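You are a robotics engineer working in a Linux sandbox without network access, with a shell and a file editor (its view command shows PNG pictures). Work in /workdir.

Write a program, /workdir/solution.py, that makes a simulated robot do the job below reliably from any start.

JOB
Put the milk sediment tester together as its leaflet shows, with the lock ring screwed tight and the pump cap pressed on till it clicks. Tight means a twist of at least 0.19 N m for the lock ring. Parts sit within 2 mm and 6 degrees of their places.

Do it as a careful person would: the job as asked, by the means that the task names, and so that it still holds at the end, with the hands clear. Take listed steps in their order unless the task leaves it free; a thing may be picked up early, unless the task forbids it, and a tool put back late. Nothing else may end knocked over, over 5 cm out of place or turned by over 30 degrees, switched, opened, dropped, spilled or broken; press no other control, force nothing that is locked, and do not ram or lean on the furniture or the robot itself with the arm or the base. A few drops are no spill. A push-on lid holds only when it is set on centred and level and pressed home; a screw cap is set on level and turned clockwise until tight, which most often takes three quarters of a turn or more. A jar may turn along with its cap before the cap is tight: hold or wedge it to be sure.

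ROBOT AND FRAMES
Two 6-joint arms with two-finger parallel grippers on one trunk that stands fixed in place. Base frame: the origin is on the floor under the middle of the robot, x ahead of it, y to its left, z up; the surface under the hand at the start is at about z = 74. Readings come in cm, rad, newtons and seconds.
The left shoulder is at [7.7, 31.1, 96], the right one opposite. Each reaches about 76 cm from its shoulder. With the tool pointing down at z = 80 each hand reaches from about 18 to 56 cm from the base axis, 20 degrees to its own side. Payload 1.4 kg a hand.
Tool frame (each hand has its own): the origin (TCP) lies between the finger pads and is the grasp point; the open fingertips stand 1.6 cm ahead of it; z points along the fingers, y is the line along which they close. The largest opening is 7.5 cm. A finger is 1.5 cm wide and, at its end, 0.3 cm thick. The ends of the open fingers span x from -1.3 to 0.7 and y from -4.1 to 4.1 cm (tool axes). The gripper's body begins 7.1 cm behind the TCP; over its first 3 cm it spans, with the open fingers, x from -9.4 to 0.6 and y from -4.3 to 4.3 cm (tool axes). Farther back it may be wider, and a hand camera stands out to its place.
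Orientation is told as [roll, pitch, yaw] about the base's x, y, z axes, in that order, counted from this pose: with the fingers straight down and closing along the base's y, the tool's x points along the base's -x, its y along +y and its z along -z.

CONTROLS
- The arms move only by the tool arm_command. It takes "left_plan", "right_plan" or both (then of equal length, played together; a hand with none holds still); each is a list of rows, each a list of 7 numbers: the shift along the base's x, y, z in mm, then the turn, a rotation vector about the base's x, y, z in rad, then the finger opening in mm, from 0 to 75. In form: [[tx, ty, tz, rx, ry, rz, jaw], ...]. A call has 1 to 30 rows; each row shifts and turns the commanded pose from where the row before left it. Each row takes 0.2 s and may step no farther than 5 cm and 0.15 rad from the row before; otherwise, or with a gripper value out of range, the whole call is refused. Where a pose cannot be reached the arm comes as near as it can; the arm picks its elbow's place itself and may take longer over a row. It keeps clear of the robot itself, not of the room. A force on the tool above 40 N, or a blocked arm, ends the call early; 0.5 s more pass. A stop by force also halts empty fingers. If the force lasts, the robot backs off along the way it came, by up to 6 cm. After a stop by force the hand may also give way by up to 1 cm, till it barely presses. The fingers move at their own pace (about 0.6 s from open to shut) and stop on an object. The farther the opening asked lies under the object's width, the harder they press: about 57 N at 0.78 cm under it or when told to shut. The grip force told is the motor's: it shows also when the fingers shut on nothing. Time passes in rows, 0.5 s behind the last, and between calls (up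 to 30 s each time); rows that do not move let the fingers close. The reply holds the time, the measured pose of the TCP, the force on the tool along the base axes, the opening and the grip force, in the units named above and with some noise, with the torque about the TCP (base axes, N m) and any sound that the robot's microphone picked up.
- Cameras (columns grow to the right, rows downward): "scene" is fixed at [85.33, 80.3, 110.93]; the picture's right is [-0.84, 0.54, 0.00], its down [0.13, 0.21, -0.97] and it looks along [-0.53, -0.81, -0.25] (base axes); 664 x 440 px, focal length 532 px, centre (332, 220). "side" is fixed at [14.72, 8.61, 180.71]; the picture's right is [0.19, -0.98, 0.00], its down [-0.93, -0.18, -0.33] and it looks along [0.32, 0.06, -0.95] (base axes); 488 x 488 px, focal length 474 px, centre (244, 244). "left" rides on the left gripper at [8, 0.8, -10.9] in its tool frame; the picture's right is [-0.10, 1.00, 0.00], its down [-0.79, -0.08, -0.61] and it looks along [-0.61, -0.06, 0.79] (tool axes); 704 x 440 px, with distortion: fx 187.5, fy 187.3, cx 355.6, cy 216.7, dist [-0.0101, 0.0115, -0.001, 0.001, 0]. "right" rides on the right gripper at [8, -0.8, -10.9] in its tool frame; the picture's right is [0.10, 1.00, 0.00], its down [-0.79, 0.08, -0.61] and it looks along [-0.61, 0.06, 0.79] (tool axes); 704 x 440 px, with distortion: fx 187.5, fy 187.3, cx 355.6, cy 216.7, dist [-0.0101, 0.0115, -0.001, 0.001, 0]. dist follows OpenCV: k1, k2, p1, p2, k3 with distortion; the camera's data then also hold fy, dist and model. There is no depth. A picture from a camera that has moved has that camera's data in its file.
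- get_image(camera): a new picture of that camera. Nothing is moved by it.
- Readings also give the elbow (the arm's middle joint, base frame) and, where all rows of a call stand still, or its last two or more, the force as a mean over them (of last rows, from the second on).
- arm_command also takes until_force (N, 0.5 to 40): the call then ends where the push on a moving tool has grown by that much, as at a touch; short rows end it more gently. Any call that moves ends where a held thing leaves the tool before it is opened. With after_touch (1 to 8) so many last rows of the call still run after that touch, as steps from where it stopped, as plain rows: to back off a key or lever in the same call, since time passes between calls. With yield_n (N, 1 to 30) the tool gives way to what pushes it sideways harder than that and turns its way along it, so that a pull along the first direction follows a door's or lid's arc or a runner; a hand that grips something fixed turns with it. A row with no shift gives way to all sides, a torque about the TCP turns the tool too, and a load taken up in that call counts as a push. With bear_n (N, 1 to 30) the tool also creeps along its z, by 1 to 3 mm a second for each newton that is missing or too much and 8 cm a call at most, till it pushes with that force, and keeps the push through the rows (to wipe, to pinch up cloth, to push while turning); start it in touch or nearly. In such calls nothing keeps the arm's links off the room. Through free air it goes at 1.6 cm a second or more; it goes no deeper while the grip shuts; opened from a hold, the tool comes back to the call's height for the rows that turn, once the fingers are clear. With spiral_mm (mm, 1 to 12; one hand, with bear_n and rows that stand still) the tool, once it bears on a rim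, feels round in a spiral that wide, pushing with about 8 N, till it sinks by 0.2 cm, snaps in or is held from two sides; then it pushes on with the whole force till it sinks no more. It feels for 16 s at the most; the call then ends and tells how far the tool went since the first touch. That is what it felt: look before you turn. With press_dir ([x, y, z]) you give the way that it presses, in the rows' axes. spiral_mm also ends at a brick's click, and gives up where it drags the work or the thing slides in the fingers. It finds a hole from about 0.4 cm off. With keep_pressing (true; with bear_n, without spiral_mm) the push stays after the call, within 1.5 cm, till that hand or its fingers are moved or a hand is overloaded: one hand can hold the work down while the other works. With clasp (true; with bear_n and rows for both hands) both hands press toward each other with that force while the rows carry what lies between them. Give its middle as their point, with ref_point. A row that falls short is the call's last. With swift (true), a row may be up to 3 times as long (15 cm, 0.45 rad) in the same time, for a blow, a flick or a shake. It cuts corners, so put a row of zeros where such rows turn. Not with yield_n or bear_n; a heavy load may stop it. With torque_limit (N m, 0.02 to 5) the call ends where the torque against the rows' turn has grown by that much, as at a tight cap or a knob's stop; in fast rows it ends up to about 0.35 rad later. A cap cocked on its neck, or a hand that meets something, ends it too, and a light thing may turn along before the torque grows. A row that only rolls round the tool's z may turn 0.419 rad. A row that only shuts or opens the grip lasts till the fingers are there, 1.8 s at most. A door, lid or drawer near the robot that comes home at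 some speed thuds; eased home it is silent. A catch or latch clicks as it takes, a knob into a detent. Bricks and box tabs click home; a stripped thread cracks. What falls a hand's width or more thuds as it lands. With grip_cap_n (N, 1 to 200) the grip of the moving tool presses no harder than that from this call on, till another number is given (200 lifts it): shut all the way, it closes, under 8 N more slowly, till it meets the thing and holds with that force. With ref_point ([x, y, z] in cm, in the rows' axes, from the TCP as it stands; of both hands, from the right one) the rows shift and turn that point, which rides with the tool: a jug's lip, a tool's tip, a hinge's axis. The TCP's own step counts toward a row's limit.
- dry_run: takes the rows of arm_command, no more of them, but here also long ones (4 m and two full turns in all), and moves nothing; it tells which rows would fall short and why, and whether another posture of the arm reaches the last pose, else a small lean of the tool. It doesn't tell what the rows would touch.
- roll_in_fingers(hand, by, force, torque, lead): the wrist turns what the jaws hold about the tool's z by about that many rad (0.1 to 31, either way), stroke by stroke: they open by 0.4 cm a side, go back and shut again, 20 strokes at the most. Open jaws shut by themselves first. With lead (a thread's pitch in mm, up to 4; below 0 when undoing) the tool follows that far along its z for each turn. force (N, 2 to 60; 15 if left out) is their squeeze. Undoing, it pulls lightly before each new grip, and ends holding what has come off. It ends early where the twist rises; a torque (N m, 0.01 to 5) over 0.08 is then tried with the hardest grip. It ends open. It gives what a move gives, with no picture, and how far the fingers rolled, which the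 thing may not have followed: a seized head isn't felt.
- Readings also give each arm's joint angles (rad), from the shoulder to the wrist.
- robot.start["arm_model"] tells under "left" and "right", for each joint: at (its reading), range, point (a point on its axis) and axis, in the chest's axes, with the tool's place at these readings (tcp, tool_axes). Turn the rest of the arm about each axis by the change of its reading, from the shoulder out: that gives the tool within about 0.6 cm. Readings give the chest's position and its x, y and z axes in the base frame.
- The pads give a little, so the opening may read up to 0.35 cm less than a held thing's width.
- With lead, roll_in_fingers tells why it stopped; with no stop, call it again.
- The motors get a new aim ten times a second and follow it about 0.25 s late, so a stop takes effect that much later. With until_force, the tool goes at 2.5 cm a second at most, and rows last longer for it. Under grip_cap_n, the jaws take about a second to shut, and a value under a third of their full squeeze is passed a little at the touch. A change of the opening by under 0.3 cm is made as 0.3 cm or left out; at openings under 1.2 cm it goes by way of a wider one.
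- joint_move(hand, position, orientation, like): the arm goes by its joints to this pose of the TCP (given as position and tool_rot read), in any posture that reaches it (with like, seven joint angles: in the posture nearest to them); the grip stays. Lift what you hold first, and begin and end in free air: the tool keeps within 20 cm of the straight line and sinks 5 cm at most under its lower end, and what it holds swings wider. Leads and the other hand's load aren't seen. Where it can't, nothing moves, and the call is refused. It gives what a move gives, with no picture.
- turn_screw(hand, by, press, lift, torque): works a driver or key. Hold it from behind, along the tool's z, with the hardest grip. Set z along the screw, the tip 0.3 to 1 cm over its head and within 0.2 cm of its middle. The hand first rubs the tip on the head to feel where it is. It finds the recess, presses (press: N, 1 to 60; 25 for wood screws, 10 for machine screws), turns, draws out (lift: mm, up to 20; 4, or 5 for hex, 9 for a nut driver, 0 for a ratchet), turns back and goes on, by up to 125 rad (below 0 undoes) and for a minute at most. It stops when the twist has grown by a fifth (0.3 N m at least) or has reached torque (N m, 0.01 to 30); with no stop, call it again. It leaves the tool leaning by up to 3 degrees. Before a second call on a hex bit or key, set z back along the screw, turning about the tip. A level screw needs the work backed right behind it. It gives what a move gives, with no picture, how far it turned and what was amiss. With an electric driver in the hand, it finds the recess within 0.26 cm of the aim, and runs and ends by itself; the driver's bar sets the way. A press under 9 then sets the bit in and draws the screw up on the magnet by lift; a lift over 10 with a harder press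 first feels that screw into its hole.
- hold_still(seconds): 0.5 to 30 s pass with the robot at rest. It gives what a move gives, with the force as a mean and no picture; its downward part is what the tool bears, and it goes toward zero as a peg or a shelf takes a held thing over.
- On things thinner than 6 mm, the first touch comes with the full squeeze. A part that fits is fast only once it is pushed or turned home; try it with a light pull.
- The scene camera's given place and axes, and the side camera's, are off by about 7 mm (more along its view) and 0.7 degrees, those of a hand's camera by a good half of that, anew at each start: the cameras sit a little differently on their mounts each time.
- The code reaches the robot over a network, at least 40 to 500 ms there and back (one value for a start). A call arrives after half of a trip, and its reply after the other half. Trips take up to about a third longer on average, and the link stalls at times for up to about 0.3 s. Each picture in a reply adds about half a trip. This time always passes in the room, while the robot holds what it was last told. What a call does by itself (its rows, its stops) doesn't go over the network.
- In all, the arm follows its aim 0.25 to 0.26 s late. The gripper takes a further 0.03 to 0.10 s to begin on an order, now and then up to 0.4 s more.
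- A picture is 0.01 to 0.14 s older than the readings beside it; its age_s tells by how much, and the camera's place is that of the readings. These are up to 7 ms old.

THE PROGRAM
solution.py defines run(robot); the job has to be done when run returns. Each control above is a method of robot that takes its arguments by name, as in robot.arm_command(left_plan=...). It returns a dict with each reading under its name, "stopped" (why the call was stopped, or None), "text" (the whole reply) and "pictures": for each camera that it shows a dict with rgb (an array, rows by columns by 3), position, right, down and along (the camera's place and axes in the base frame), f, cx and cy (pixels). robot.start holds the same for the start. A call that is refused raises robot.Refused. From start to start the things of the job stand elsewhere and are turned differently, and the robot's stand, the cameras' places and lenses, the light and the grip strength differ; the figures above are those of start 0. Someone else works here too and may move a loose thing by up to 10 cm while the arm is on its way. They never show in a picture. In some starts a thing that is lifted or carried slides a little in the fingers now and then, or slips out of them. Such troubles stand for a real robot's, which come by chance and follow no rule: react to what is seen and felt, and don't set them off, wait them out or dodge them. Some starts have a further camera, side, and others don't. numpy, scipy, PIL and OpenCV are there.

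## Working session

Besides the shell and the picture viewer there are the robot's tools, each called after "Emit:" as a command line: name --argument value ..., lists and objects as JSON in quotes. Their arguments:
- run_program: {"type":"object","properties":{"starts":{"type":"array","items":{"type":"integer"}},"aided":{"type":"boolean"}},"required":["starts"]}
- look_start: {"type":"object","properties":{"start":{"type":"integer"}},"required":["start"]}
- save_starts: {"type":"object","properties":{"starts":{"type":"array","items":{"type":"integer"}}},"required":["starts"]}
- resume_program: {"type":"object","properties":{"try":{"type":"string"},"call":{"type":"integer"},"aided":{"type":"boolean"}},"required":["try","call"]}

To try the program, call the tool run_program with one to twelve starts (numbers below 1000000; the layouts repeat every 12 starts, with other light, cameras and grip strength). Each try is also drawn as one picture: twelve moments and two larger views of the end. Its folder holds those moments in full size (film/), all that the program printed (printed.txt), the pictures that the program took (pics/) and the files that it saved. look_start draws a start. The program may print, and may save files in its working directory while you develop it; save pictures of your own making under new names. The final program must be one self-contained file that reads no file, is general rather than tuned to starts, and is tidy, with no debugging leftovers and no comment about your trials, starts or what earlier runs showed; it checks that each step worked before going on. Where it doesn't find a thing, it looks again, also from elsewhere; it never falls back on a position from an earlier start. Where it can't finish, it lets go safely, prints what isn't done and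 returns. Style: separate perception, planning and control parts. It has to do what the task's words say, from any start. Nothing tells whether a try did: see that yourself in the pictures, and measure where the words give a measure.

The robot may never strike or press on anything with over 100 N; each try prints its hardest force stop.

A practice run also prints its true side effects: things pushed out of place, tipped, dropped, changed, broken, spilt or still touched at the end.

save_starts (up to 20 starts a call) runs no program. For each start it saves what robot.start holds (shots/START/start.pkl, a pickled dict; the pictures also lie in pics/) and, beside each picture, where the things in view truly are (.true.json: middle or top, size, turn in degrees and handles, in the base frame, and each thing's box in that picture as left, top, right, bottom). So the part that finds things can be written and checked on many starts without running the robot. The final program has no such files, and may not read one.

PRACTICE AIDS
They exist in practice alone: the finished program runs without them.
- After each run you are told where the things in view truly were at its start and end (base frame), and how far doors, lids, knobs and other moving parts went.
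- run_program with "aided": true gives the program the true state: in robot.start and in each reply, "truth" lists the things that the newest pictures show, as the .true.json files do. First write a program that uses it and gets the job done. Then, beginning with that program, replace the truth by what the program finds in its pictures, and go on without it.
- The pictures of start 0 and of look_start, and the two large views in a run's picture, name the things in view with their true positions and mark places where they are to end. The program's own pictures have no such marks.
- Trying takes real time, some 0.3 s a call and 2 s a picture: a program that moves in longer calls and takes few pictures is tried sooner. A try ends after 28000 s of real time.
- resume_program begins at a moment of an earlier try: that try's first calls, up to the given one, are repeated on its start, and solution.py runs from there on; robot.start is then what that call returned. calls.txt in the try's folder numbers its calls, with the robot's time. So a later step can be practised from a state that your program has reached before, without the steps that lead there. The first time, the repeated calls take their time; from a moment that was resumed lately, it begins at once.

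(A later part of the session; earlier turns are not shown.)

```bash
cd /workdir; cat src/a_head.py src/b_models.py
```

```text
"""Assembles the milk sediment tester with a two-armed robot.

Lengths are in cm and angles in rad, in a frame in which the bench top is level at z = BENCH.

  Models      shapes of the parts, the tester's foot and the gripper
  Perception  self-calibration of the arms, finding the parts, measuring their poses
  Planning    kinematics, clearances, choice of grasps and paths
  Control     guarded moves, picking, fitting, screwing, pressing, and the job's sequence
"""
import collections
import copy
import dataclasses
import functools
import itertools

import cv2
import numpy as np
from scipy.sparse.csgraph import dijkstra
from scipy.spatial import ConvexHull
from scipy.spatial.distance import cdist

BENCH = 74.0
HANDS = ("left", "right")
UP = np.array([0.0, 0.0, 1.0])
TOOL_DOWN = np.diag([-1.0, 1.0, -1.0])
deg = np.radians
norm = np.linalg.norm


def first(pair):
    return pair[0]


def unit(v):
    return v / np.maximum(norm(v, axis=-1, keepdims=True), 1e-12)


def rot(vector):
    return cv2.Rodrigues(np.asarray(vector, float))[0]


def rot_vector(R):
    v = np.array([R[2, 1] - R[1, 2], R[0, 2] - R[2, 0], R[1, 0] - R[0, 1]]) / 2
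    s, c = norm(v), (np.trace(R) - 1) / 2
    if c < -0.99:
        return cv2.Rodrigues(R)[0].ravel()
    return v * (np.arctan2(s, c) / s if s > 1e-9 else 1.0)


def rot_between(a, b):
    """The least rotation that takes the unit vector a to b."""
    v = np.cross(a, b)
    if norm(v) < 1e-9:
        return np.eye(3) if a @ b > 0 else rot(np.pi * unit(np.cross(a, [0.3, 1.0, 0.1])))
    return rot(unit(v) * np.arctan2(norm(v), a @ b))


def angle_between(a, b):
    return np.arctan2(norm(np.cross(a, b)), a @ b)


def orthonormal(M):
    u, _, vt = np.linalg.svd(M)
    return u @ vt


def axis_rot(k, angle):
    """The rotation about axis k (0, 1, 2 for x, y, z), for one angle or an array of them."""
    c, s, i, j = np.cos(angle), np.sin(angle), (k + 1) % 3, (k + 2) % 3
    R = np.zeros(np.shape(angle) + (3, 3))
    R[..., k, k], R[..., i, i], R[..., j, j], R[..., j, i], R[..., i, j] = 1, c, c, s, -s
    return R


def tool_axes(heading, tilt, lean=0.0):
    """Tool axes with the fingers tilted from straight down toward heading, and leaning sideways."""
    return axis_rot(2, heading) @ axis_rot(1, -tilt) @ axis_rot(0, lean) @ TOOL_DOWN


def heading_of(v):
    return np.arctan2(v[..., 1], v[..., 0])


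def level(heading):
    """The horizontal unit vector with this heading."""
    return axis_rot(2, heading)[..., 0]


def wrapped(angle):
    return (angle + np.pi) % (2 * np.pi) - np.pi


def combinations(*values):
    """Every combination of the given values, as one flat array for each of them."""
    return [a.ravel() for a in np.meshgrid(*values, indexing="ij")]


def lattice(reach, step, axes=np.eye(3)):
    ticks = np.arange(-round(reach / step), round(reach / step) + 1) * step
    return np.array(combinations(*[ticks] * len(axes))).T @ np.asarray(axes)


def times(R, v):
    return (R @ np.asarray(v, float)[..., None])[..., 0]


class Pose:
    """A rigid transform, or an array of them."""

    def __init__(self, p=(0, 0, 0), R=np.eye(3)):
        self.p, self.R = np.array(p, float), np.array(R, float)

    def __matmul__(self, other):
        return Pose(self.p + times(self.R, other.p), self.R @ other.R)

    def __getitem__(self, index):
        return Pose(self.p[index], self.R[index])

    @property
    def inverse(self):
        return Pose(-self.p @ self.R, self.R.T)

    @property
    def axis(self):
        return self.R[..., 2]

    def apply(self, X):
        if self.R.ndim == 2:
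            return np.asarray(X) @ self.R.T + self.p
        return X @ self.R.swapaxes(1, 2) + self.p[:, None]

    def local(self, X):
        return (np.asarray(X) - self.p) @ self.R

    def shifted(self, shift):
        return Pose(self.p + shift, self.R)

    def turned(self, R, about):
        return Pose(about + times(R, self.p - about), R @ self.R)

    def stepped(self, step):
        return Pose(self.p + step[:3], rot(step[3:]) @ self.R)

    def minus(self, other):
        """The step (shift, rotation vector) that leads from other to this pose."""
        return np.r_[self.p - other.p, rot_vector(self.R @ other.R.T)]


class Failure(Exception):
    """A step that did not work out."""


class DeadEnd(Exception):
    """A state from which the job can't be finished."""


# ======================================================================================
# Models
# ======================================================================================

STEP, DARK_LINE = 0, 1  # kinds of edges in a picture


def edge_rows(points, tangents, kind=STEP, weight=1.0, label=0):
    """Edge samples as rows of point, tangent, kind, weight and label."""
    n = len(points)
    return np.c_[points, np.broadcast_to(tangents, (n, 3)), np.tile([kind, weight, label], (n, 1))]


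def line_edge(a, b, spacing, **how):
    a, b = np.asarray(a, float), np.asarray(b, float)
    n = max(2, int(norm(b - a) / spacing))
    return edge_rows(a + (b - a) * ((np.arange(n) + 0.5) / n)[:, None], unit(b - a), **how)


def circle_edge(centre, u, v, radius, spacing, **how):
    n = int(np.clip(2 * np.pi * radius / spacing, 10, 120))
    t = (np.arange(n) * 2 * np.pi / n)[:, None]
    return edge_rows(centre + radius * (np.cos(t) * u + np.sin(t) * v), np.cos(t) * v - np.sin(t) * u, **how)


def grazing_normals(eye, point, direction, radius):
    """Normals of a cylinder along its two outlines, as seen from the eye."""
    d = eye - point
    d = d - (d @ direction) * direction
    c = radius / max(norm(d), 1e-9)
    if c >= 1:
        return []
    u = unit(d)
    return [c * u + s * np.sqrt(1 - c * c) * np.cross(direction, u) for s in (1, -1)]


def outside(excess):
    """Signed distance from a box, given how far a point lies beyond each pair of its faces."""
    return norm(excess.clip(min=0), axis=-1) + excess.max(-1).clip(max=0)


class Convex:
    """A convex solid that may hide things from a camera."""

    def __init__(self, corners):
        self.planes = np.unique(ConvexHull(corners).equations.round(6), axis=0)

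    def hides(self, X, eye, margin=0.0):
        start = X @ self.planes[:, :3].T + self.planes[:, 3] - margin
        rate = (eye - X) @ self.planes[:, :3].T
        t = -start / np.where(np.abs(rate) < 1e-9, 1e-9, rate)
        enter = np.where(rate < 0, t, 0).max(1).clip(min=0)
        leave = np.where(rate >= 0, t, 1).min(1).clip(max=1)
        return enter < leave


def box_corners(low, high):
    return np.array(list(itertools.product(*zip(low, high))), float)


class Turned:
    """A body of revolution about its z axis, with its foot at z = 0.

    outline: its opaque cross-section as (r, z) corners; circles: (r, z, weight) of its rims;
    walls: (r, z0, z1, weight) of its outer walls; marks: (r, z) of printed rings; ball: (r, z, half height);
    creases: the share of its weight that a rim keeps where it lies between two visible faces.
    """
    CELL = 0.025

    def __init__(self, outline, circles, walls, marks=(), ball=None, creases=1.0):
        self.outline, self.circles, self.walls = np.array(outline, float), circles, walls
        self.marks, self.ball, self.creases = marks, ball, creases
        self.radius = self.outline[:, 0].max()
        self.height = max(self.outline[:, 1].max(), max(w[2] for w in walls), sum(ball[1:]) if ball else 0)
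        self.drums = [w[:3] for w in walls]
        grid = np.zeros((int(self.height / self.CELL) + 6, int(self.radius / self.CELL) + 6), np.uint8)
        cv2.fillPoly(grid, [np.round(self.outline / self.CELL + [0, 2]).astype(np.int32)], 1)
        if ball:
            r, z, half = (round(size / self.CELL) for size in ball)
            cv2.ellipse(grid, (0, z + 2), (r, half), 0, 0, 360, 1, -1)
        self.solid = cv2.erode(grid, np.ones((3, 3), np.uint8)).astype(bool)

    def hides(self, X, eye):
        centre, reach = UP * self.height / 2, np.hypot(self.radius, self.height / 2)
        ray = unit(eye - X)
        middle = ((centre - X) * ray).sum(1)
        half = np.sqrt((reach ** 2 - ((centre - X) ** 2).sum(1) + middle ** 2).clip(min=0))
        near, far = (middle - half).clip(min=0.06), np.minimum(middle + half, norm(eye - X, axis=1))
        hidden, test = np.zeros(len(X), bool), np.flatnonzero(far > near)
        if len(test):
            t = near[test, None] + (far - near)[test, None] * np.linspace(0, 1, 48) ** 1.5
            P = X[test, None] + t[..., None] * ray[test, None]
            i = np.round(P[..., 2] / self.CELL + 2).astype(int).clip(0, self.solid.shape[0] - 1)
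            j = np.round(np.hypot(P[..., 0], P[..., 1]) / self.CELL).astype(int).clip(0, self.solid.shape[1] - 1)
            hidden[test] = self.solid[i, j].any(1)
        return hidden

    def gap(self, X):
        """Distance of points from the body, taken as solid within its walls."""
        r, z = np.hypot(X[..., 0], X[..., 1]), X[..., 2]
        gaps = [outside(np.stack([r - radius, np.maximum(z0 - z, z - z1)], -1)) for radius, z0, z1 in self.drums]
        if self.ball:
            gaps.append(np.hypot(r, (np.abs(z - self.ball[1]) - self.ball[2] + self.ball[0]).clip(min=0)) - self.ball[0])
        return np.min(gaps, 0)

    def edges(self, eye, spacing):
        ex, ey = np.eye(3)[:2]
        rows = [circle_edge(UP * z, ex, ey, r, spacing, weight=w, label=k) for k, (r, z, w) in enumerate(self.circles)]
        for rim in rows:
            facing = (eye - rim[:, :3]) * (rim[:, :3] - UP * self.height / 2)
            rim[(facing[:, :2].sum(1) > 0) & (facing[:, 2] > 0), 7] *= self.creases
        rows += [circle_edge(UP * z, ex, ey, r, spacing, kind=DARK_LINE, label=20 + k) for k, (r, z) in enumerate(self.marks)]
        for k, (r, z0, z1, w) in enumerate(self.walls):
            rows += [line_edge(r * n + UP * z0, r * n + UP * z1, spacing, weight=w, label=40 + k)
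                     for n in grazing_normals(eye, np.zeros(3), UP, r)]
        if self.ball:
            sizes, centre = np.array(self.ball)[[0, 0, 2]], UP * self.ball[1]
            toward = (eye - centre) / sizes
            c, R = min(1 / norm(toward), 0.99), sizes[:, None] * rot_between(UP, unit(toward))
            rows.append(circle_edge(centre + c * R[:, 2], R[:, 0], R[:, 1], np.sqrt(1 - c * c), spacing / sizes[0], label=60))
        rows = np.vstack(rows)
        return rows[~self.hides(rows[:, :3], eye)]


class Block:
    """A box with rounded edges, standing on z = 0, centred on the z axis."""

    def __init__(self, size, rounding, creases, foot=1.0):
        self.half, self.rounding, self.creases, self.foot = np.array(size) / 2, rounding, creases, foot
        self.centre = UP * size[2] / 2
        inner = self.half - 0.3 * rounding - 0.03
        self.solid = Convex(box_corners(self.centre - inner, self.centre + inner))

    def hides(self, X, eye):
        return self.solid.hides(X, eye)

    def gap(self, X):
        return outside(np.abs(X - self.centre) - self.half)

    def edges(self, eye, spacing):
        rows, core, axes = [], self.half - self.rounding, np.eye(3)
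        for k, si, sj in itertools.product(range(3), (1, -1), (1, -1)):
            a, b, along = si * axes[(k + 1) % 3], sj * axes[(k + 2) % 3], axes[k]
            middle = self.centre + (a + b) * core
            normals = [n for n in grazing_normals(eye, middle, along, self.rounding) if n @ a >= 0 and n @ b >= 0]
            weight = self.foot if (a + b)[2] < 0 else 1.0
            label = k + 3 * int((a + b)[2] < 0)
            if not normals and self.creases and min((eye - middle) @ a, (eye - middle) @ b) > 0:
                normals, weight, label = [unit(a + b)], self.creases, label + 6
            for n in normals:
                point, length = middle + self.rounding * n, core[k] - 0.2
                if length > 0.3:
                    rows.append(line_edge(point - length * along, point + length * along, spacing, weight=weight, label=label))
        return np.vstack(rows) if rows else np.zeros((0, 9))


class Group:
    """Several shapes, each at its own offset."""

    def __init__(self, *members):
        self.members = [(shape, np.array(offset, float)) for shape, offset in members]

    def hides(self, X, eye, but=None):
        hidden = np.zeros(len(X), bool)
        for k, (shape, offset) in enumerate(self.members):
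            if k != but:
                hidden |= shape.hides(X - offset, eye - offset)
        return hidden

    def gap(self, X):
        return np.min([shape.gap(X - offset) for shape, offset in self.members], 0)

    def edges(self, eye, spacing):
        parts = []
        for k, (shape, offset) in enumerate(self.members):
            rows = shape.edges(eye - offset, spacing)
            rows[:, :3] += offset
            rows[:, 8] += 100 * k
            parts.append(rows[~self.hides(rows[:, :3], eye, but=k)])
        return np.vstack(parts)


def tube(inner, outer, height):
    return [(inner, 0), (outer, 0), (outer, height), (inner, height)]


def plain_disc(radius, height, foot, creases):
    return Turned(tube(0, radius, height), [(radius, height, 1), (radius, 0, foot)], [(radius, 0, height, 1)], creases=creases)


# The tester's foot, with x toward the leaflet, and the tray that stands beside it.
NECK_TOP = 7.0
NECK = Turned(tube(1.6, 2.33, 2.4), [(2.34, 2.4, 1), (1.58, 2.4, 1)], [(2.33, 0.2, 2.2, 0.7)])
FOOT = Group((Block((11.87, 13.8, 0.8), 0.1, 0.25, 0.4), (0, 0, 0)),
             (Block((8.2, 8.2, 3.58), 0.6, 0, 0.7), (0, 0, 0.8)),
             (NECK, (0, 0, 4.6)))
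DRAIN = np.array([8.5, 0.0, 0.0])  # where the foot's drain tube runs down into the bench
POST = Turned(tube(0, 1.1, 1.6), [(1.1, 0, 0.3), (1.1, 1.56, 0.2)], [(1.1, 0, 1.6, 0.7)])
CUP = Turned(tube(1.5, 2.0, 1.6), [(2.0, 1.6, 0.5), (1.5, 1.6, 0.5)], [(2.0, 0, 1.6, 0.7)])
TRAY = Group((Block((21, 8.05, 0.65), 0.08, 0.5, 0.7), (0, 0, 0.03)),
             (POST, (-7, 0, 0.6)), (POST, (0, 0, 0.6)), (CUP, (7, 0, 0.6)))
TRAY_BESIDE_FOOT = Pose((-2, 14, 0))
FLAT_TOPS = {FOOT: (0.83, 4.41), TRAY: (0.68, 2.2)}  # the heights at which a loose part may lie on them
LEAFLET_WIDTH = 44

INSERT = Turned([(0.5, 0), (1.55, 0), (1.55, 1.2), (2.25, 1.2), (2.25, 2.3), (1.8, 2.3), (1.8, 1.9), (0.5, 1.9)],
                [(2.24, 2.3, 1), (1.83, 2.27, 0.6), (2.25, 1.2, 1), (1.55, 0.03, 0.7), (0.5, 1.9, 0.5), (0.5, 0, 0.5)],
                [(2.24, 1.2, 2.3, 1), (1.55, 0, 1.2, 1)])
SIEVE = plain_disc(1.73, 1.0, 0.6, 1)
SEAL = Turned(tube(1.8, 2.25, 1.4), [(2.24, 1.36, 1), (1.8, 1.38, 0.7), (2.24, 0.04, 1), (1.8, 0.04, 1)], [(2.25, 0, 1.4, 1)])
PAD = plain_disc(1.675, 0.4, 1, 0.3)
BARREL = Turned([(1.3, 0), (1.65, 0), (1.65, 0.4), (2.25, 0.4), (2.25, 0.8), (1.3, 0.8)],
                [(2.23, 0.8, 1), (1.31, 0.82, 0.8), (2.24, 0.4, 0.7), (1.65, 0, 0.4), (1.85, 10, 0.7)],
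                [(2.25, 0.4, 0.8, 1), (1.87, 1.0, 10, 0.6), (1.65, 0, 0.4, 0.3)],
                marks=[(1.88, 4 + 1.5 * k) for k in range(4)])
LOCK = Turned([(2.4, 0), (2.88, 0), (2.88, 4.5), (1.96, 4.5), (1.96, 4.0), (2.4, 4.0)],
              [(2.85, 4.5, 1), (1.95, 4.5, 1), (2.88, 0.03, 1), (2.42, 0, 0.5)], [(2.89, 0, 4.3, 1)], marks=[(2.87, 4.0)])
CAP = Turned([(1.95, 0), (2.37, 0), (2.37, 1.9), (0.8, 1.9), (0.8, 3.5), (0, 3.5), (0, 1.2), (1.95, 1.2)],
             [(2.37, 0, 1), (2.37, 1.9, 0.8), (1.97, 0, 0.3)], [(2.37, 0, 1.9, 1)], ball=(2.45, 5.39, 2.73))


@dataclasses.dataclass
class Grip:
    """How a part is held."""
    width: float
    force: float  # N
    depth: float  # of the part's axis in the fingers
    low: float  # how far down on the part the fingertips reach
    angle: float  # the best one between the fingers and the part's axis, in degrees
    low_inverted: float = None  # like low, for a part that may come to stand on its head


@dataclasses.dataclass
class Gate:
    """A narrow place on a part's way down: own (a height on the part) passes height on its mate, and depth more."""
    mate: object
    height: float
    depth: float
    play: float = 0.07
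    own: float = 0.0


def beads(*knots):
    """Overlapping spheres (x, y, z, r) along a line through the given ones."""
    rows = [np.array(knots[0], float)[None]]
    for a, b in zip(np.array(knots, float), np.array(knots[1:], float)):
        n = int(np.ceil(norm(b[:3] - a[:3]) / (0.35 + 0.6 * (a[3] + b[3]))))
        rows.append(np.linspace(a, b, n + 1)[1:])
    return np.vstack(rows)


class Gripper:
    """The hand at one opening, in its tool frame."""
    CORNER = np.array([0.6, 0.0, 1.6])  # of a fingertip, on the side of the camera
    TIP = np.array([0.55, 0.0, 1.75])  # where the shut fingers touch
    GRASP = np.array([(0, 0, 1, 1.6), (1, 0, 0, 0.6), (-0.77, 0, 0.64, 1.52), (0, 1, 0, 0.4), (0, -1, 0, 0.4)])  # planes round where they pinch
    OUTLINE = ([(0.6, 0.29, 1.5), (0.6, 0.51, 0.3), (0.6, 0.67, -0.7), (0.6, 1.0, -1.7), (0.6, 2.22, -4.6)],
               [(-0.6, 0.02, 1.5), (-1.23, 0.01, 0.8), (-1.98, 0.03, 0), (-4.68, 0.21, -3)],
               [(0.6, 0.06, 1.6), (0.6, 0.18, 1.6)])  # of a finger: its outer edge, its inner edge and its tip
    FINGER = np.vstack([beads((0.48, 0, 1.6, 0.12), (0.3, 0, -0.7, 0.3), (-0.6, 0, -5.6, 1.2), (-8.2, 0, -5.9, 1.2)),
                        beads((0, 0, 1.6, 0.12), (-0.6, 0, 1.6, 0.12), (-2.4, 0, -0.8, 0.3), (-5.6, 0, -4.2, 0.8)),
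                        beads((-0.8, 0, 0, 0.25), (-3.0, 0, -4.0, 0.9))])
    BODY = np.vstack([*(beads((-0.9, y, -8.3, 1.5), (-7.9, y, -8.3, 1.5)) for y in (-3, 0, 3)),
                      beads((-4.4, 0, -12, 3), (-4.4, 0, -17, 3)),
                      beads((0, 0, -12, 0.7), (7, 0, -12, 0.7)), [(8.7, 0, -11.8, 1.7)]])

    def __init__(self, opening):
        self.half = h = opening / 2
        tip = box_corners((-0.65, 0, 1.55), (0.6, 0.28, 1.6))
        neck = box_corners((-2.7, 0.05, -0.75), (0.6, 0.68, -0.7))
        root = [(-5.5, 0.2, -3.7), *box_corners((-9.2, 0.2, -7), (0.6, 2.5, -5.2))]
        self.pieces = [Convex((np.array(piece) + (0, h, 0)) * (1, side, 1)) for piece in ([*tip, *neck], [*neck, *root]) for side in (1, -1)]
        self.pieces += [Convex(box_corners((-9.4, -4.6, -9.5), (0.7, 4.6, -5.7))), Convex(box_corners((-7.3, -3, -22), (-1.5, 3, -9)))]
        finger = self.FINGER + np.outer(h + self.FINGER[:, 3], (0, 1, 0, 0))
        self.spheres = np.vstack([finger, finger * (1, -1, 1, 1), self.BODY])
        self.spheres[:, 3] += np.minimum(0.07 * norm(self.spheres[:, [0, 2]] - (0, 1.6), axis=1), 0.8)

    def hides(self, X, eye, margin=0.1):
        return np.any([piece.hides(X, eye, margin) for piece in self.pieces], 0)

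    def edges(self, eye, spacing):
        """The fingers' outline as the hand's own camera sees it."""
        lines = [(np.array(line) + (0, self.half, 0)) * (1, side, 1) for line in self.OUTLINE for side in (1, -1)]
        return np.vstack([line_edge(a, b, spacing) for line in lines for a, b in zip(line, line[1:])])


class Arm:
    """Kinematics of one arm: a swivel, three parallel hinges, a sideways hinge and a roll."""
    STIFFNESS = np.array([80, 80, 80, 10, 10, 10.0])  # N m per rad

    def __init__(self, model, chest):
        used = [0, 1, 3, 4, 5, 6]
        at, point = np.array(model["at"])[used], np.array(model["point"])[used] + chest
        self.limits = np.array(model["range"])[used]
        self.base = point[0] * (1, 1, 0)
        tool = Pose(np.array(model["tcp"]) + chest, orthonormal(np.array(model["tool_axes"]).T))
        wrist = point[5] + ((point[4] - point[5]) @ tool.axis) * tool.axis
        self.wrist_in_tool = tool.local(wrist)
        chain = np.array([((p - self.base) @ level(heading_of(wrist - self.base)), p[2]) for p in (*point[1:4], wrist)])
        self.shoulder, links = chain[0], np.diff(chain, axis=0)
        self.lengths = norm(links, axis=1)
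        self.slants = wrapped(np.arctan2(*links.T) - np.cumsum(at[1:4]))

    def joint_points(self, q):
        """Shoulder, elbow, the wrist's hinge and the wrist's middle."""
        angles = np.cumsum(q[..., 1:4], -1) + self.slants
        links = self.lengths[:, None] * np.stack([np.sin(angles), np.cos(angles)], -1)
        chain = self.shoulder + np.concatenate([0 * links[..., :1, :], np.cumsum(links, -2)], -2)
        return self.base + chain[..., :1] * level(q[..., :1]) + chain[..., 1:] * UP

    def hinge_axes(self, q):
        return axis_rot(2, q[..., 0]) @ axis_rot(1, q[..., 1:4].sum(-1) - np.pi)

    def forward(self, q):
        R = self.hinge_axes(q) @ axis_rot(0, np.pi / 2 - q[..., 4]) @ axis_rot(2, -q[..., 5]) @ TOOL_DOWN
        return Pose(self.joint_points(q)[..., 3, :] - times(R, self.wrist_in_tool), R)

    def inverse(self, pose):
        """Joint angles for the pose, with the elbow up; out of reach they have the arm stretched."""
        wrist = pose.p + times(pose.R, self.wrist_in_tool) - self.base
        swivel = heading_of(wrist)
        M = axis_rot(2, -swivel) @ pose.R @ TOOL_DOWN
        pitch = np.arctan2(M[..., 0, 2], M[..., 2, 2]) + np.pi
        upper, fore, last = self.lengths
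        r = np.hypot(wrist[..., 0], wrist[..., 1]) - self.shoulder[0] - last * np.sin(pitch + self.slants[2])
        z = wrist[..., 2] - self.shoulder[1] - last * np.cos(pitch + self.slants[2])
        bend = np.arccos(((r * r + z * z - upper ** 2 - fore ** 2) / (2 * upper * fore)).clip(-1, 1))
        lift = np.arctan2(r, z) - np.arctan2(fore * np.sin(bend), upper + fore * np.cos(bend))
        second, third = lift - self.slants[0], lift + bend - self.slants[1]
        return np.stack([swivel, second, third - second, pitch - third,
                         np.pi / 2 + np.arcsin(M[..., 1, 2].clip(-1, 1)), -np.arctan2(M[..., 1, 0], M[..., 1, 1])], -1)

    def leeway(self, q):
        """How far the joints are from their nearest limit; the elbow must stay well bent."""
        to_limits = np.minimum(q - self.limits[:, 0], self.limits[:, 1] - q).min(-1)
        return np.minimum(to_limits, 0.5 * (q[..., 2] - deg(28)))

    def axes(self, q):
        """The joints' axes and a point on each."""
        hinge, points = self.hinge_axes(q), self.joint_points(q)
        axes = np.stack([UP + 0 * hinge[..., 0], *[hinge[..., 1]] * 3, -hinge[..., 0], self.forward(q).axis], -2)
        return axes, np.concatenate([self.base + 0 * points[..., :1, :], points, points[..., 3:, :]], -2)

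    def jacobian(self, q, point):
        axes, through = self.axes(q)
        return np.vstack([np.cross(axes, point - through).T, axes.T])

    def weight_torques(self, q):
        """Roughly what the arm's own weight asks of each joint, in N m."""
        (axes, at), tool = self.axes(q), self.forward(q)
        masses = [(1.0, at[..., 1:3, :].mean(-2), 1), (1.0, at[..., 2:4, :].mean(-2), 2), (0.4, at[..., 3, :], 2),
                  (0.4, at[..., 4, :], 4), (0.7, tool.p + times(tool.R, (-4, 0, -10)), 5)]
        return sum(0.098 * mass * (np.cross(UP, middle[..., None, :] - at) * axes).sum(-1) * (np.arange(6) <= last)
                   for mass, middle, last in masses)

    def link_spheres(self, q):
        """Spheres round the forearm and the wrist's motors: their middles and radii."""
        _, elbow, hinge, wrist = np.moveaxis(self.joint_points(q), -2, 0)
        outward = self.hinge_axes(q)[..., 0]
        middles = [elbow + t * (hinge - elbow) for t in (0, 0.25, 0.5, 0.75, 1)] + [wrist + 3 * outward, wrist + 6 * outward]
        return np.stack(middles, -2), np.array([6, 6, 6, 6, 5.5, 4.2, 4.2])
```

```bash
cd /workdir; cat src/f_plan.py
```

```text
# ======================================================================================
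# Planning: clearances, routes, grasps and viewpoints
# ======================================================================================

def box_body(frame, low, high):
    low, high = np.array(low, float), np.array(high, float)
    return Body(Block(high - low, 0.1, 0), frame @ Pose((*(low + high)[:2] / 2, low[2])))


TRUNK = box_body(Pose(), (-30, -50, 0), (12, 50, 91))


def obstacles(place, but=None):
    """The known things, and the room that is left to whatever stands beside and behind the work place."""
    if place.foot is None:
        return [TRUNK]
    frame = place.foot.pose
    beside = [((-40, 39, 0), (40, 99, 10)), ((-40, -99, 0), (40, -39, 10)), ((-40, -99, 0), (40, -50, 35)),
              ((15, 33, 0), (60, 99, 28)), ((15, -99, 0), (60, -33, 28))]
    drain = box_body(frame, (4, -0.6, 0), DRAIN + (0.5, 0.6, 3.2))
    behind = place.leaflet or box_body(frame, (12, -33, 0), (60, 33, 28))
    maybe_fitted = [Body(part.shape, place.seat_of(part)) for part in place.parts if part.pose is None and place.is_near_tester(part.last_seen)]
    return [TRUNK, drain, behind, *(box_body(frame, *box) for box in beside), *place.others(but), *maybe_fitted]


class ArmBulk:
    """An arm as an obstacle for the other one, with the berth that the robot itself keeps."""
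    HAND = np.array([(-1, 0, -1, 4), (-3.5, 0, -6, 6), (-4.4, 0, -12, 5.5), (-4.4, 0, -17, 4.5), (2.5, 0, -11, 3), (8.5, 0, -11.8, 2.5)])
    BERTH = 1.5

    def __init__(self, hand, joints):
        tools = hand.errors.tool(np.atleast_2d(joints))
        links, radii = hand.arm.link_spheres(np.atleast_2d(joints) + hand.errors.values[:6])
        self.middles = np.concatenate([tools.apply(self.HAND[:, :3]), links], 1).reshape(-1, 3)
        self.radii = np.tile(np.r_[self.HAND[:, 3], radii], len(links)) + self.BERTH

    def gap(self, X):
        return (cdist(X.reshape(-1, 3), self.middles) - self.radii).min(1).reshape(X.shape[:-1])


class Space:
    """The room that an arm has, with its fingers at one opening and perhaps a part in them."""

    def __init__(self, hand, obstacles, opening, load=None, floor=BENCH):
        self.arm, self.errors, self.tried, self.obstacles, self.floor = hand.arm, hand.errors, hand.tried, obstacles, floor
        self.spheres = Gripper(opening).spheres
        if load is not None:
            self.spheres = np.vstack([self.spheres, np.pad(load.in_hand.apply(surface_points(load.shape)), ((0, 0), (0, 1)))])

    def gaps(self, q):
        """For each row of joint angles, the gap at each sphere of the hand and the arm."""
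        links, radii = self.arm.link_spheres(q + self.errors.values[:6])
        X = np.concatenate([self.errors.tool(q).apply(self.spheres[:, :3]), links], 1)
        return np.min([X[..., 2] - self.floor, *(body.gap(X) for body in self.obstacles)], 0) - np.r_[self.spheres[:, 3], radii]

    def clearance(self, q):
        return self.gaps(q).min(1)

    def over_floor(self, tools):
        """How high the hand's lowest point is over the floor, at each of the poses."""
        return (tools.apply(self.spheres[:, :3])[..., 2] - self.spheres[:, 3]).min(-1) - self.floor

    def span(self, a, b):
        """About how far the hand travels between two sets of joint angles."""
        return norm((a - b) * (45, 45, 35, 25, 20, 10), axis=-1)


def plan_route(space, start, goal):
    """Joint angles to pass, in straight lines, on a short way to the goal that is as clear as can be had."""
    for margin, growth in ((2.0, 0.15), (1.5, 0.06), (0.7, 0.0)):
        route = route_with(space, start, goal, margin, growth)
        if route is not None:
            return route
    raise Failure("there is no clear way for the arm")


def route_with(space, start, goal, margin, growth):
    """A route that keeps the margin, or near its ends gains clearance at this rate; None if there is none."""
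    ends = space.errors.tool(np.array([start, goal]))
    rise, back, end = combinations([0, 3, 7, 13, 20], [0, 3, 7, 13], [0, 1])
    vias = ends[end].shifted(np.outer(rise, UP) + back[:, None] * unit((space.arm.base - ends.p[end]) * (1, 1, 0)))
    swivel, reach, tilt = combinations(np.linspace(start[0], goal[0], 3), [24, 34], deg([10, 40]))
    homes = Pose(space.arm.base + reach[:, None] * level(swivel) + UP * (BENCH + 26), tool_axes(swivel, tilt))
    nodes = np.vstack([space.errors.readings_for(vias[rise + back > 0]), space.errors.readings_for(homes)])
    nodes = np.vstack([start, goal, nodes[space.arm.leeway(nodes) > deg(2)]])
    at_ends = space.clearance(nodes[:2]) - 0.2

    def clear(q):
        growing = [gap + growth * space.span(q, at) for gap, at in zip(at_ends, nodes)]
        return space.clearance(q) >= np.minimum(margin, np.minimum(*growing))

    nodes = nodes[clear(nodes)]
    costs, checked = space.span(nodes[:, None], nodes) + 4, set()
    while True:
        lengths, before = dijkstra(costs, indices=0, return_predecessors=True)
        if not np.isfinite(lengths[1]):
            return None
        path = [1]
        while path[0]:
            path.insert(0, before[path[0]])
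        legs = [leg for leg in zip(path, path[1:]) if leg not in checked]
        if not legs:
            return nodes[path[1:]]
        for a, b in legs:
            checked.add((a, b))
            if not clear(np.linspace(nodes[a], nodes[b], 2 + int(costs[a, b] / 1.5))).all():
                costs[a, b] = costs[b, a] = np.inf
                break


def way_out(tool):
    """The direction in which open fingers leave a part."""
    return unit(UP - tool.axis)


def access(tools, rise):
    """Shifts from a tool's pose at a part along the ways in and out: with open fingers, and up with the part."""
    return [0 * UP, 3 * way_out(tools), 6 * way_out(tools), *np.outer(np.linspace(3, rise, 1 + int(rise / 5)), UP)]


def awkwardness(space, tools, shifts, allowance=0.15):
    """How ill each pose suits the arm, counting the poses shifted from it too; infinite if it won't do."""
    q = np.array([space.errors.readings_for(tools.shifted(shift)) for shift in shifts])
    leeway = space.arm.leeway(q).min(0)
    cost = 3 * (1 - leeway / deg(16)).clip(min=0) ** 2 + 0.5 * (q[0, :, 4] - np.pi / 2) ** 2 + 0.15 * q[0, :, 5] ** 2
    cost[(leeway < deg(3)) | (space.over_floor(tools) < -allowance)] = np.inf
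    for pose in space.tried:
        cost += 1.5 * np.exp(-((tools.p - pose.p) ** 2).sum(1) / 9 - 4 * ((tools.R - pose.R) ** 2).sum((1, 2)))
    tips = np.flatnonzero(space.spheres[:, 2] > -0.5)
    near, far = np.full((2, len(cost)), 9.0)
    for stage in q:
        rows = np.flatnonzero(np.isfinite(cost))
        gaps = space.gaps(stage[rows])
        near[rows] = np.minimum(near[rows], gaps[:, tips].min(1))
        far[rows] = np.minimum(far[rows], np.delete(gaps, tips, 1).min(1))
        cost[np.minimum(near, far) < -allowance] = np.inf
    return cost + 6 * (0.25 - near).clip(min=0) + 3 * (1 - far / 1.2).clip(min=0) ** 2


class Holds:
    """The ways to hold a part: tool poses in its frame, by kind (rows) and by azimuth (columns)."""
    ANGLES = deg([-90, -75, -60, -45, -30, -20, -10, 0, 10, 20, 25, 30, 35, 40, 45, 50, 53, 56, 59, 62, 66, 70, 75, 80, 90])
    INVERTED_ANGLES = deg([-78, -66, -55, -45, -35, 0, 20, 30, 40, 50, 56, 66, 78])
    BALL_ANGLES = deg([-135, -110, -90, -65, -40, 0, 25, 45, 60, 75, 90, 100, 110, 120, 130, 138])
    BALL_SKEWS = deg([0, 12, -12, 24, -24, 36, -36, 48, -48])  # of the line along which the fingers close, out of square with the axis
    AZIMUTHS = deg(np.arange(0, 360, 10))

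    def __init__(self, part):
        grip, shape = part.grip, part.shape
        self.opening = min(grip.width + 1.5, 7.5)
        tools, angles = [self.tools_at(self.ANGLES, grip.depth, grip.low)], [self.ANGLES]
        if grip.low_inverted is not None:
            inverted = Pose(UP * shape.height, axis_rot(0, np.pi))
            tools.append(inverted @ self.tools_at(self.INVERTED_ANGLES, grip.depth, grip.low_inverted))
            angles.append(np.pi - self.INVERTED_ANGLES)
        costs = [((angle - deg(grip.angle)) / deg(25)) ** 2 for angle in angles]
        if shape.ball:
            skews, slants = combinations(self.BALL_SKEWS, self.BALL_ANGLES)
            R = axis_rot(2, self.AZIMUTHS) @ (axis_rot(0, skews) @ tool_axes(0, slants))[:, None]
            tools.append(Pose(UP * shape.ball[1] - times(R, (-0.1, 0, 0.9)), R))
            costs.append(20 + 10 * np.abs(skews))
        self.tools = Pose(np.concatenate([t.p for t in tools]), np.concatenate([t.R for t in tools]))
        spheres = Gripper(self.opening).spheres
        room = (shape.gap(self.tools[:, 0].apply(spheres[:, :3])) - spheres[:, 3]).min(1)
        self.costs = np.where(room > 0, np.concatenate(costs), np.inf)

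    @classmethod
    def tools_at(cls, angles, depth, low, azimuths=None):
        azimuths = cls.AZIMUTHS if azimuths is None else azimuths
        angle, azimuth = np.meshgrid(angles, azimuths, indexing="ij")
        inset = np.where(angle > 0, np.clip(0.6 * np.cos(angle) ** 2, depth, 2 * depth), 0.6)
        point = Gripper.CORNER - inset[..., None] * (1, 0, 0) - (0, 0, depth)
        height = low + depth * np.cos(angle) + inset * np.abs(np.sin(angle))
        R = tool_axes(azimuth, angle)
        return Pose(height[..., None] * UP - times(R, point), R)

    def rate(self, space, pose, rise, kinds=None):
        """The awkwardness of each hold with the part at this pose, where it must also move up by rise."""
        costs = np.full(self.tools.p.shape[:2], np.inf)
        kinds = np.isfinite(self.costs if kinds is None else self.costs + kinds)
        tools = pose @ self.tools[kinds]
        tools = Pose(tools.p.reshape(-1, 3), tools.R.reshape(-1, 3, 3))
        costs[kinds] = (awkwardness(space, tools, access(tools, rise)) + 4 * tools.R[:, 2, 1] ** 2).reshape(-1, len(self.AZIMUTHS))
        return costs


@dataclasses.dataclass
class Transfer:
    """One carry of a part: by which hand, how held, and to its seat or else to a stage."""
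    hand: object
    opening: float
    hold: Pose
    stage: Pose = None
    cost: float = 0.0


def entry_rise(place, part):
    """How far over its seat a part begins its way down."""
    gate = part.gates[0]
    return place.thing(gate.mate).pose.p[2] + gate.height + 2.5 - place.seat_of(part).p[2]


def crowding(hand, tools):
    """A cost for tool poses at the tester that leave the other hand no good view from the side."""
    wanted = heading_of(tools.p - hand.arm.base) - hand.side * deg(15)
    return 2 * wrapped(heading_of(tools.R[..., 1]) - np.pi / 2 - wanted) ** 2


def blindness(space, part, tools, place):
    """A cost for tool poses from which other things hide the part from the hand's camera."""
    eyes = (tools @ space.errors.mount).p
    points = part.pose.apply(part.probes[::3] + 0.2 * UP)
    hidden = np.zeros((len(points), *eyes.shape[:-1]), bool)
    for (k, point), thing in itertools.product(enumerate(points), place.others(part)):
        if thing.gap(point) < 15:
            hidden[k] |= thing.hides(eyes.reshape(-1, 3), point).reshape(eyes.shape[:-1])
    return 1.5 * hidden.mean(0) ** 2


def best_transfer(place, part, hands, later=None):
    """The best way to take a part to its seat, or to a stage from which there is a better one.

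    With later, the work place as it will be at the part's turn, it is taken to a stage in any case.
    """
    holds, seat, then = Holds(part), place.seat_of(part), later or place
    spaces = [Space(hand, obstacles(place, but=part), holds.opening) for hand in hands]
    picks = np.array([holds.rate(space, part.pose, 3) + blindness(space, part, part.pose @ holds.tools, place) for space in spaces])
    seats = np.array([holds.rate(Space(hand, obstacles(then, but=part), holds.opening), seat, entry_rise(then, part))
                      + crowding(hand, seat @ holds.tools) for hand in hands])
    seats -= min(seats.min(), 1e9)

    def best(starts, ends, stage=None):
        costs = starts.min(2) + ends.min(2) + holds.costs * (1 if stage is None else 0.1)
        h, kind = np.unravel_index(costs.argmin(), costs.shape)
        return Transfer(hands[h], holds.opening, holds.tools[kind, starts[h, kind].argmin()], stage, costs[h, kind])

    options = [] if later else [best(picks, seats)]
    if later or options[0].cost > 6:
        useful = np.minimum(*(np.where(costs < costs.min() + 3, 0, np.inf) for costs in (picks.min(2), seats.min(2) + holds.costs)))
        for stage in stages(place, part, hands):
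            there = np.array([holds.rate(space, stage, 3, kinds) for space, kinds in zip(spaces, useful)])
            options.append(best(picks, there, stage))
            options[-1].cost += best(there, seats).cost + 4 + 0.02 * norm(stage.p - part.pose.p) - 0.5 * min(options[-1].cost, 6)
    return min(options, key=lambda option: option.cost, default=Transfer(None, 0, None, cost=np.inf))


def plan_transfer(place, hands):
    """The part to move next, and how. One that the growing tester would shut in is moved out beforehand."""
    part = place.next_part
    if part.shape is BARREL:
        for waiting in place.parts[place.parts.index(part) + 1:]:
            later = place.at_turn_of(waiting)
            cost = best_transfer(later, waiting, hands).cost
            if cost > 8 and (early := best_transfer(place, waiting, hands, later)).cost < cost - 2:
                return waiting, early
    return part, best_transfer(place, part, hands)


def plan_setting(space, hand, part, goals, rise):
    """The tool pose that best sets a held part at one of the goals, turned anyhow about its own axis; or just over it."""
    spins = axis_rot(2, deg(np.arange(0, 360, 5)))
    options = [goal @ Pose(np.zeros((len(spins), 3)), spins) @ part.in_hand.inverse for goal in goals]
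    tools = Pose(np.vstack([o.p for o in options]), np.vstack([o.R for o in options]))
    drops = (-space.over_floor(tools) - 0.1).clip(0, 2)
    tools = tools.shifted(np.outer(drops, UP))
    costs = awkwardness(space, tools, access(tools, rise), 0.35) + 4 * tools.R[:, 2, 1] ** 2 + crowding(hand, tools) + 4 * drops
    if not np.isfinite(costs.min()):
        raise Failure("it can't be set down as it is held")
    return tools[costs.argmin()]


def free_spots(place, part):
    """Spots on the bench with room for the part and a hand round it, the roomiest first."""
    spots = place.foot.pose.apply(np.array(combinations(np.arange(-14, 3, 2), np.arange(-26, 27, 2), [0])).T)
    room = np.min([body.gap(spots + UP * z) for body in obstacles(place, but=part) for z in (0.3, 2.5)], 0)
    order = np.argsort(-np.minimum(room, 9) + 0.05 * norm(spots - part.pose.p, axis=1))
    return spots[order][room[order] > part.shape.radius + 2]


def on_bench(shape, spot, axis):
    """The pose in which a shape with its axis this way touches the bench at a spot."""
    body = Body(shape, Pose(spot - 0.5 * shape.height * axis, rot_between(UP, axis)))
    return body.pose.shifted(UP * (BENCH - lowest(body)))


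def stages(place, part, hands):
    """Poses in which the part could be laid down for a new hold."""
    spots = free_spots(place, part)
    for hand in hands:
        near = spots[np.abs(norm((spots - hand.arm.base)[:, :2], axis=1) - 36) < 6]
        for spot in near[:1]:
            radial = heading_of(spot - hand.arm.base)
            for axis in (UP, *level(radial + deg([0, 45, -45, 90, -90, 180]))):
                if axis[2] or part.shape.height > 2:
                    yield on_bench(part.shape, spot, axis)


def plan_viewpoint(space, probe, targets, scene, distances, elevations, across=None):
    """Joint angles from which the hand's camera sees the targets well; if asked, at right angles to a heading."""
    azimuth, elevation, distance, pan, dip = combinations(deg(np.arange(-135, 136, 15)), deg(elevations), distances,
                                                          deg([-40, -20, 0, 20, 40]), deg([12, 26]))
    eyes = targets.mean(0) + distance[:, None] * (np.outer(np.sin(elevation), UP) - np.cos(elevation)[:, None] * level(azimuth))
    R = tool_axes(azimuth + pan, np.pi / 2 - elevation - dip)
    tools = Pose(eyes - R @ space.errors.mount.p, R)
    q = space.errors.readings_for(tools)
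    leeway = space.arm.leeway(q)
    cost = 0.12 * distance + 2 * np.abs(elevation - deg(elevations[0])) + (1 - leeway / deg(15)).clip(min=0) ** 2 + 0.3 * (q[:, 4] - np.pi / 2) ** 2
    if across is not None:
        cost += 3 * np.cos(azimuth - across) ** 2
    order = np.argsort(cost)
    order = order[leeway[order] > deg(4)]
    order = order[space.clearance(q[order]) > 1.5][:40]
    if not len(order):
        raise Failure("there is no place to look from")
    for k in order:
        probe.pose = tools[k] @ space.errors.mount
        cost[k] += 4 * (1 - probe.sees(targets, scene).mean())
    return q[order[cost[order].argmin()]]


def plan_touch(place, part, point, hands):
    """The hand, and its pose, with which to touch a point of a part from above."""
    R = tool_axes(*combinations(deg(np.arange(-120, 121, 15)), deg([12, 22, 32, 42])))
    tools = Pose(point - R @ Gripper.TIP, R)
    costs = np.array([awkwardness(Space(hand, obstacles(place, but=part), 0), tools, [UP, 5 * UP]) for hand in hands])
    if not np.isfinite(costs.min()):
        raise Failure("there is no way to reach it")
    h, k = np.unravel_index(costs.argmin(), costs.shape)
    return hands[h], tools[k]


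def plan_strokes(place, ring, hands):
    """The hand for screwing the ring, and its poses along a stroke with the ring at z = 0."""
    headings, best = deg(np.arange(130, -131, -5)), (np.inf,)
    for hand, tilt in itertools.product(hands, deg([63, 66, 69])):
        space = Space(hand, obstacles(place, but=ring), 7.5)
        tools = Holds.tools_at([tilt], 0.9, 2.7, headings)[0].shifted(place.foot.pose.p)
        costs = awkwardness(space, tools.shifted(UP * ring.seat), [0 * UP, UP])
        for count in (21, 17, 13, 9):
            worst = np.lib.stride_tricks.sliding_window_view(costs, count).max(1)
            k = worst.argmin()
            best = min(best, (worst[k] + 40 / count, hand, tools[k:k + count]), key=first)
    if not np.isfinite(best[0]):
        raise Failure("there is no room to turn it")
    return best[1:]


def plan_press(place, cap, hands):
    """The hold on the cap with which a push down asks least of the soft wrist."""
    holds, best = Holds(cap), (np.inf,)
    for hand in hands:
        costs = holds.rate(Space(hand, obstacles(place, but=cap), holds.opening), cap.pose, 3)
        for index in zip(*np.nonzero(np.isfinite(costs[:len(Holds.ANGLES)]) & (Holds.ANGLES[:, None] > deg(28)))):
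            q = hand.errors.readings_for(cap.pose @ holds.tools[index])
            levers = hand.arm.jacobian(q + hand.errors.values[:6], cap.pose.p)[2]
            cost = costs[index] + 0.5 * np.abs(levers[3:]).max()
            best = min(best, (cost, Transfer(hand, holds.opening, holds.tools[index])), key=first)
    if not np.isfinite(best[0]):
        raise Failure("there is no way to take hold of it")
    return best[1]
```

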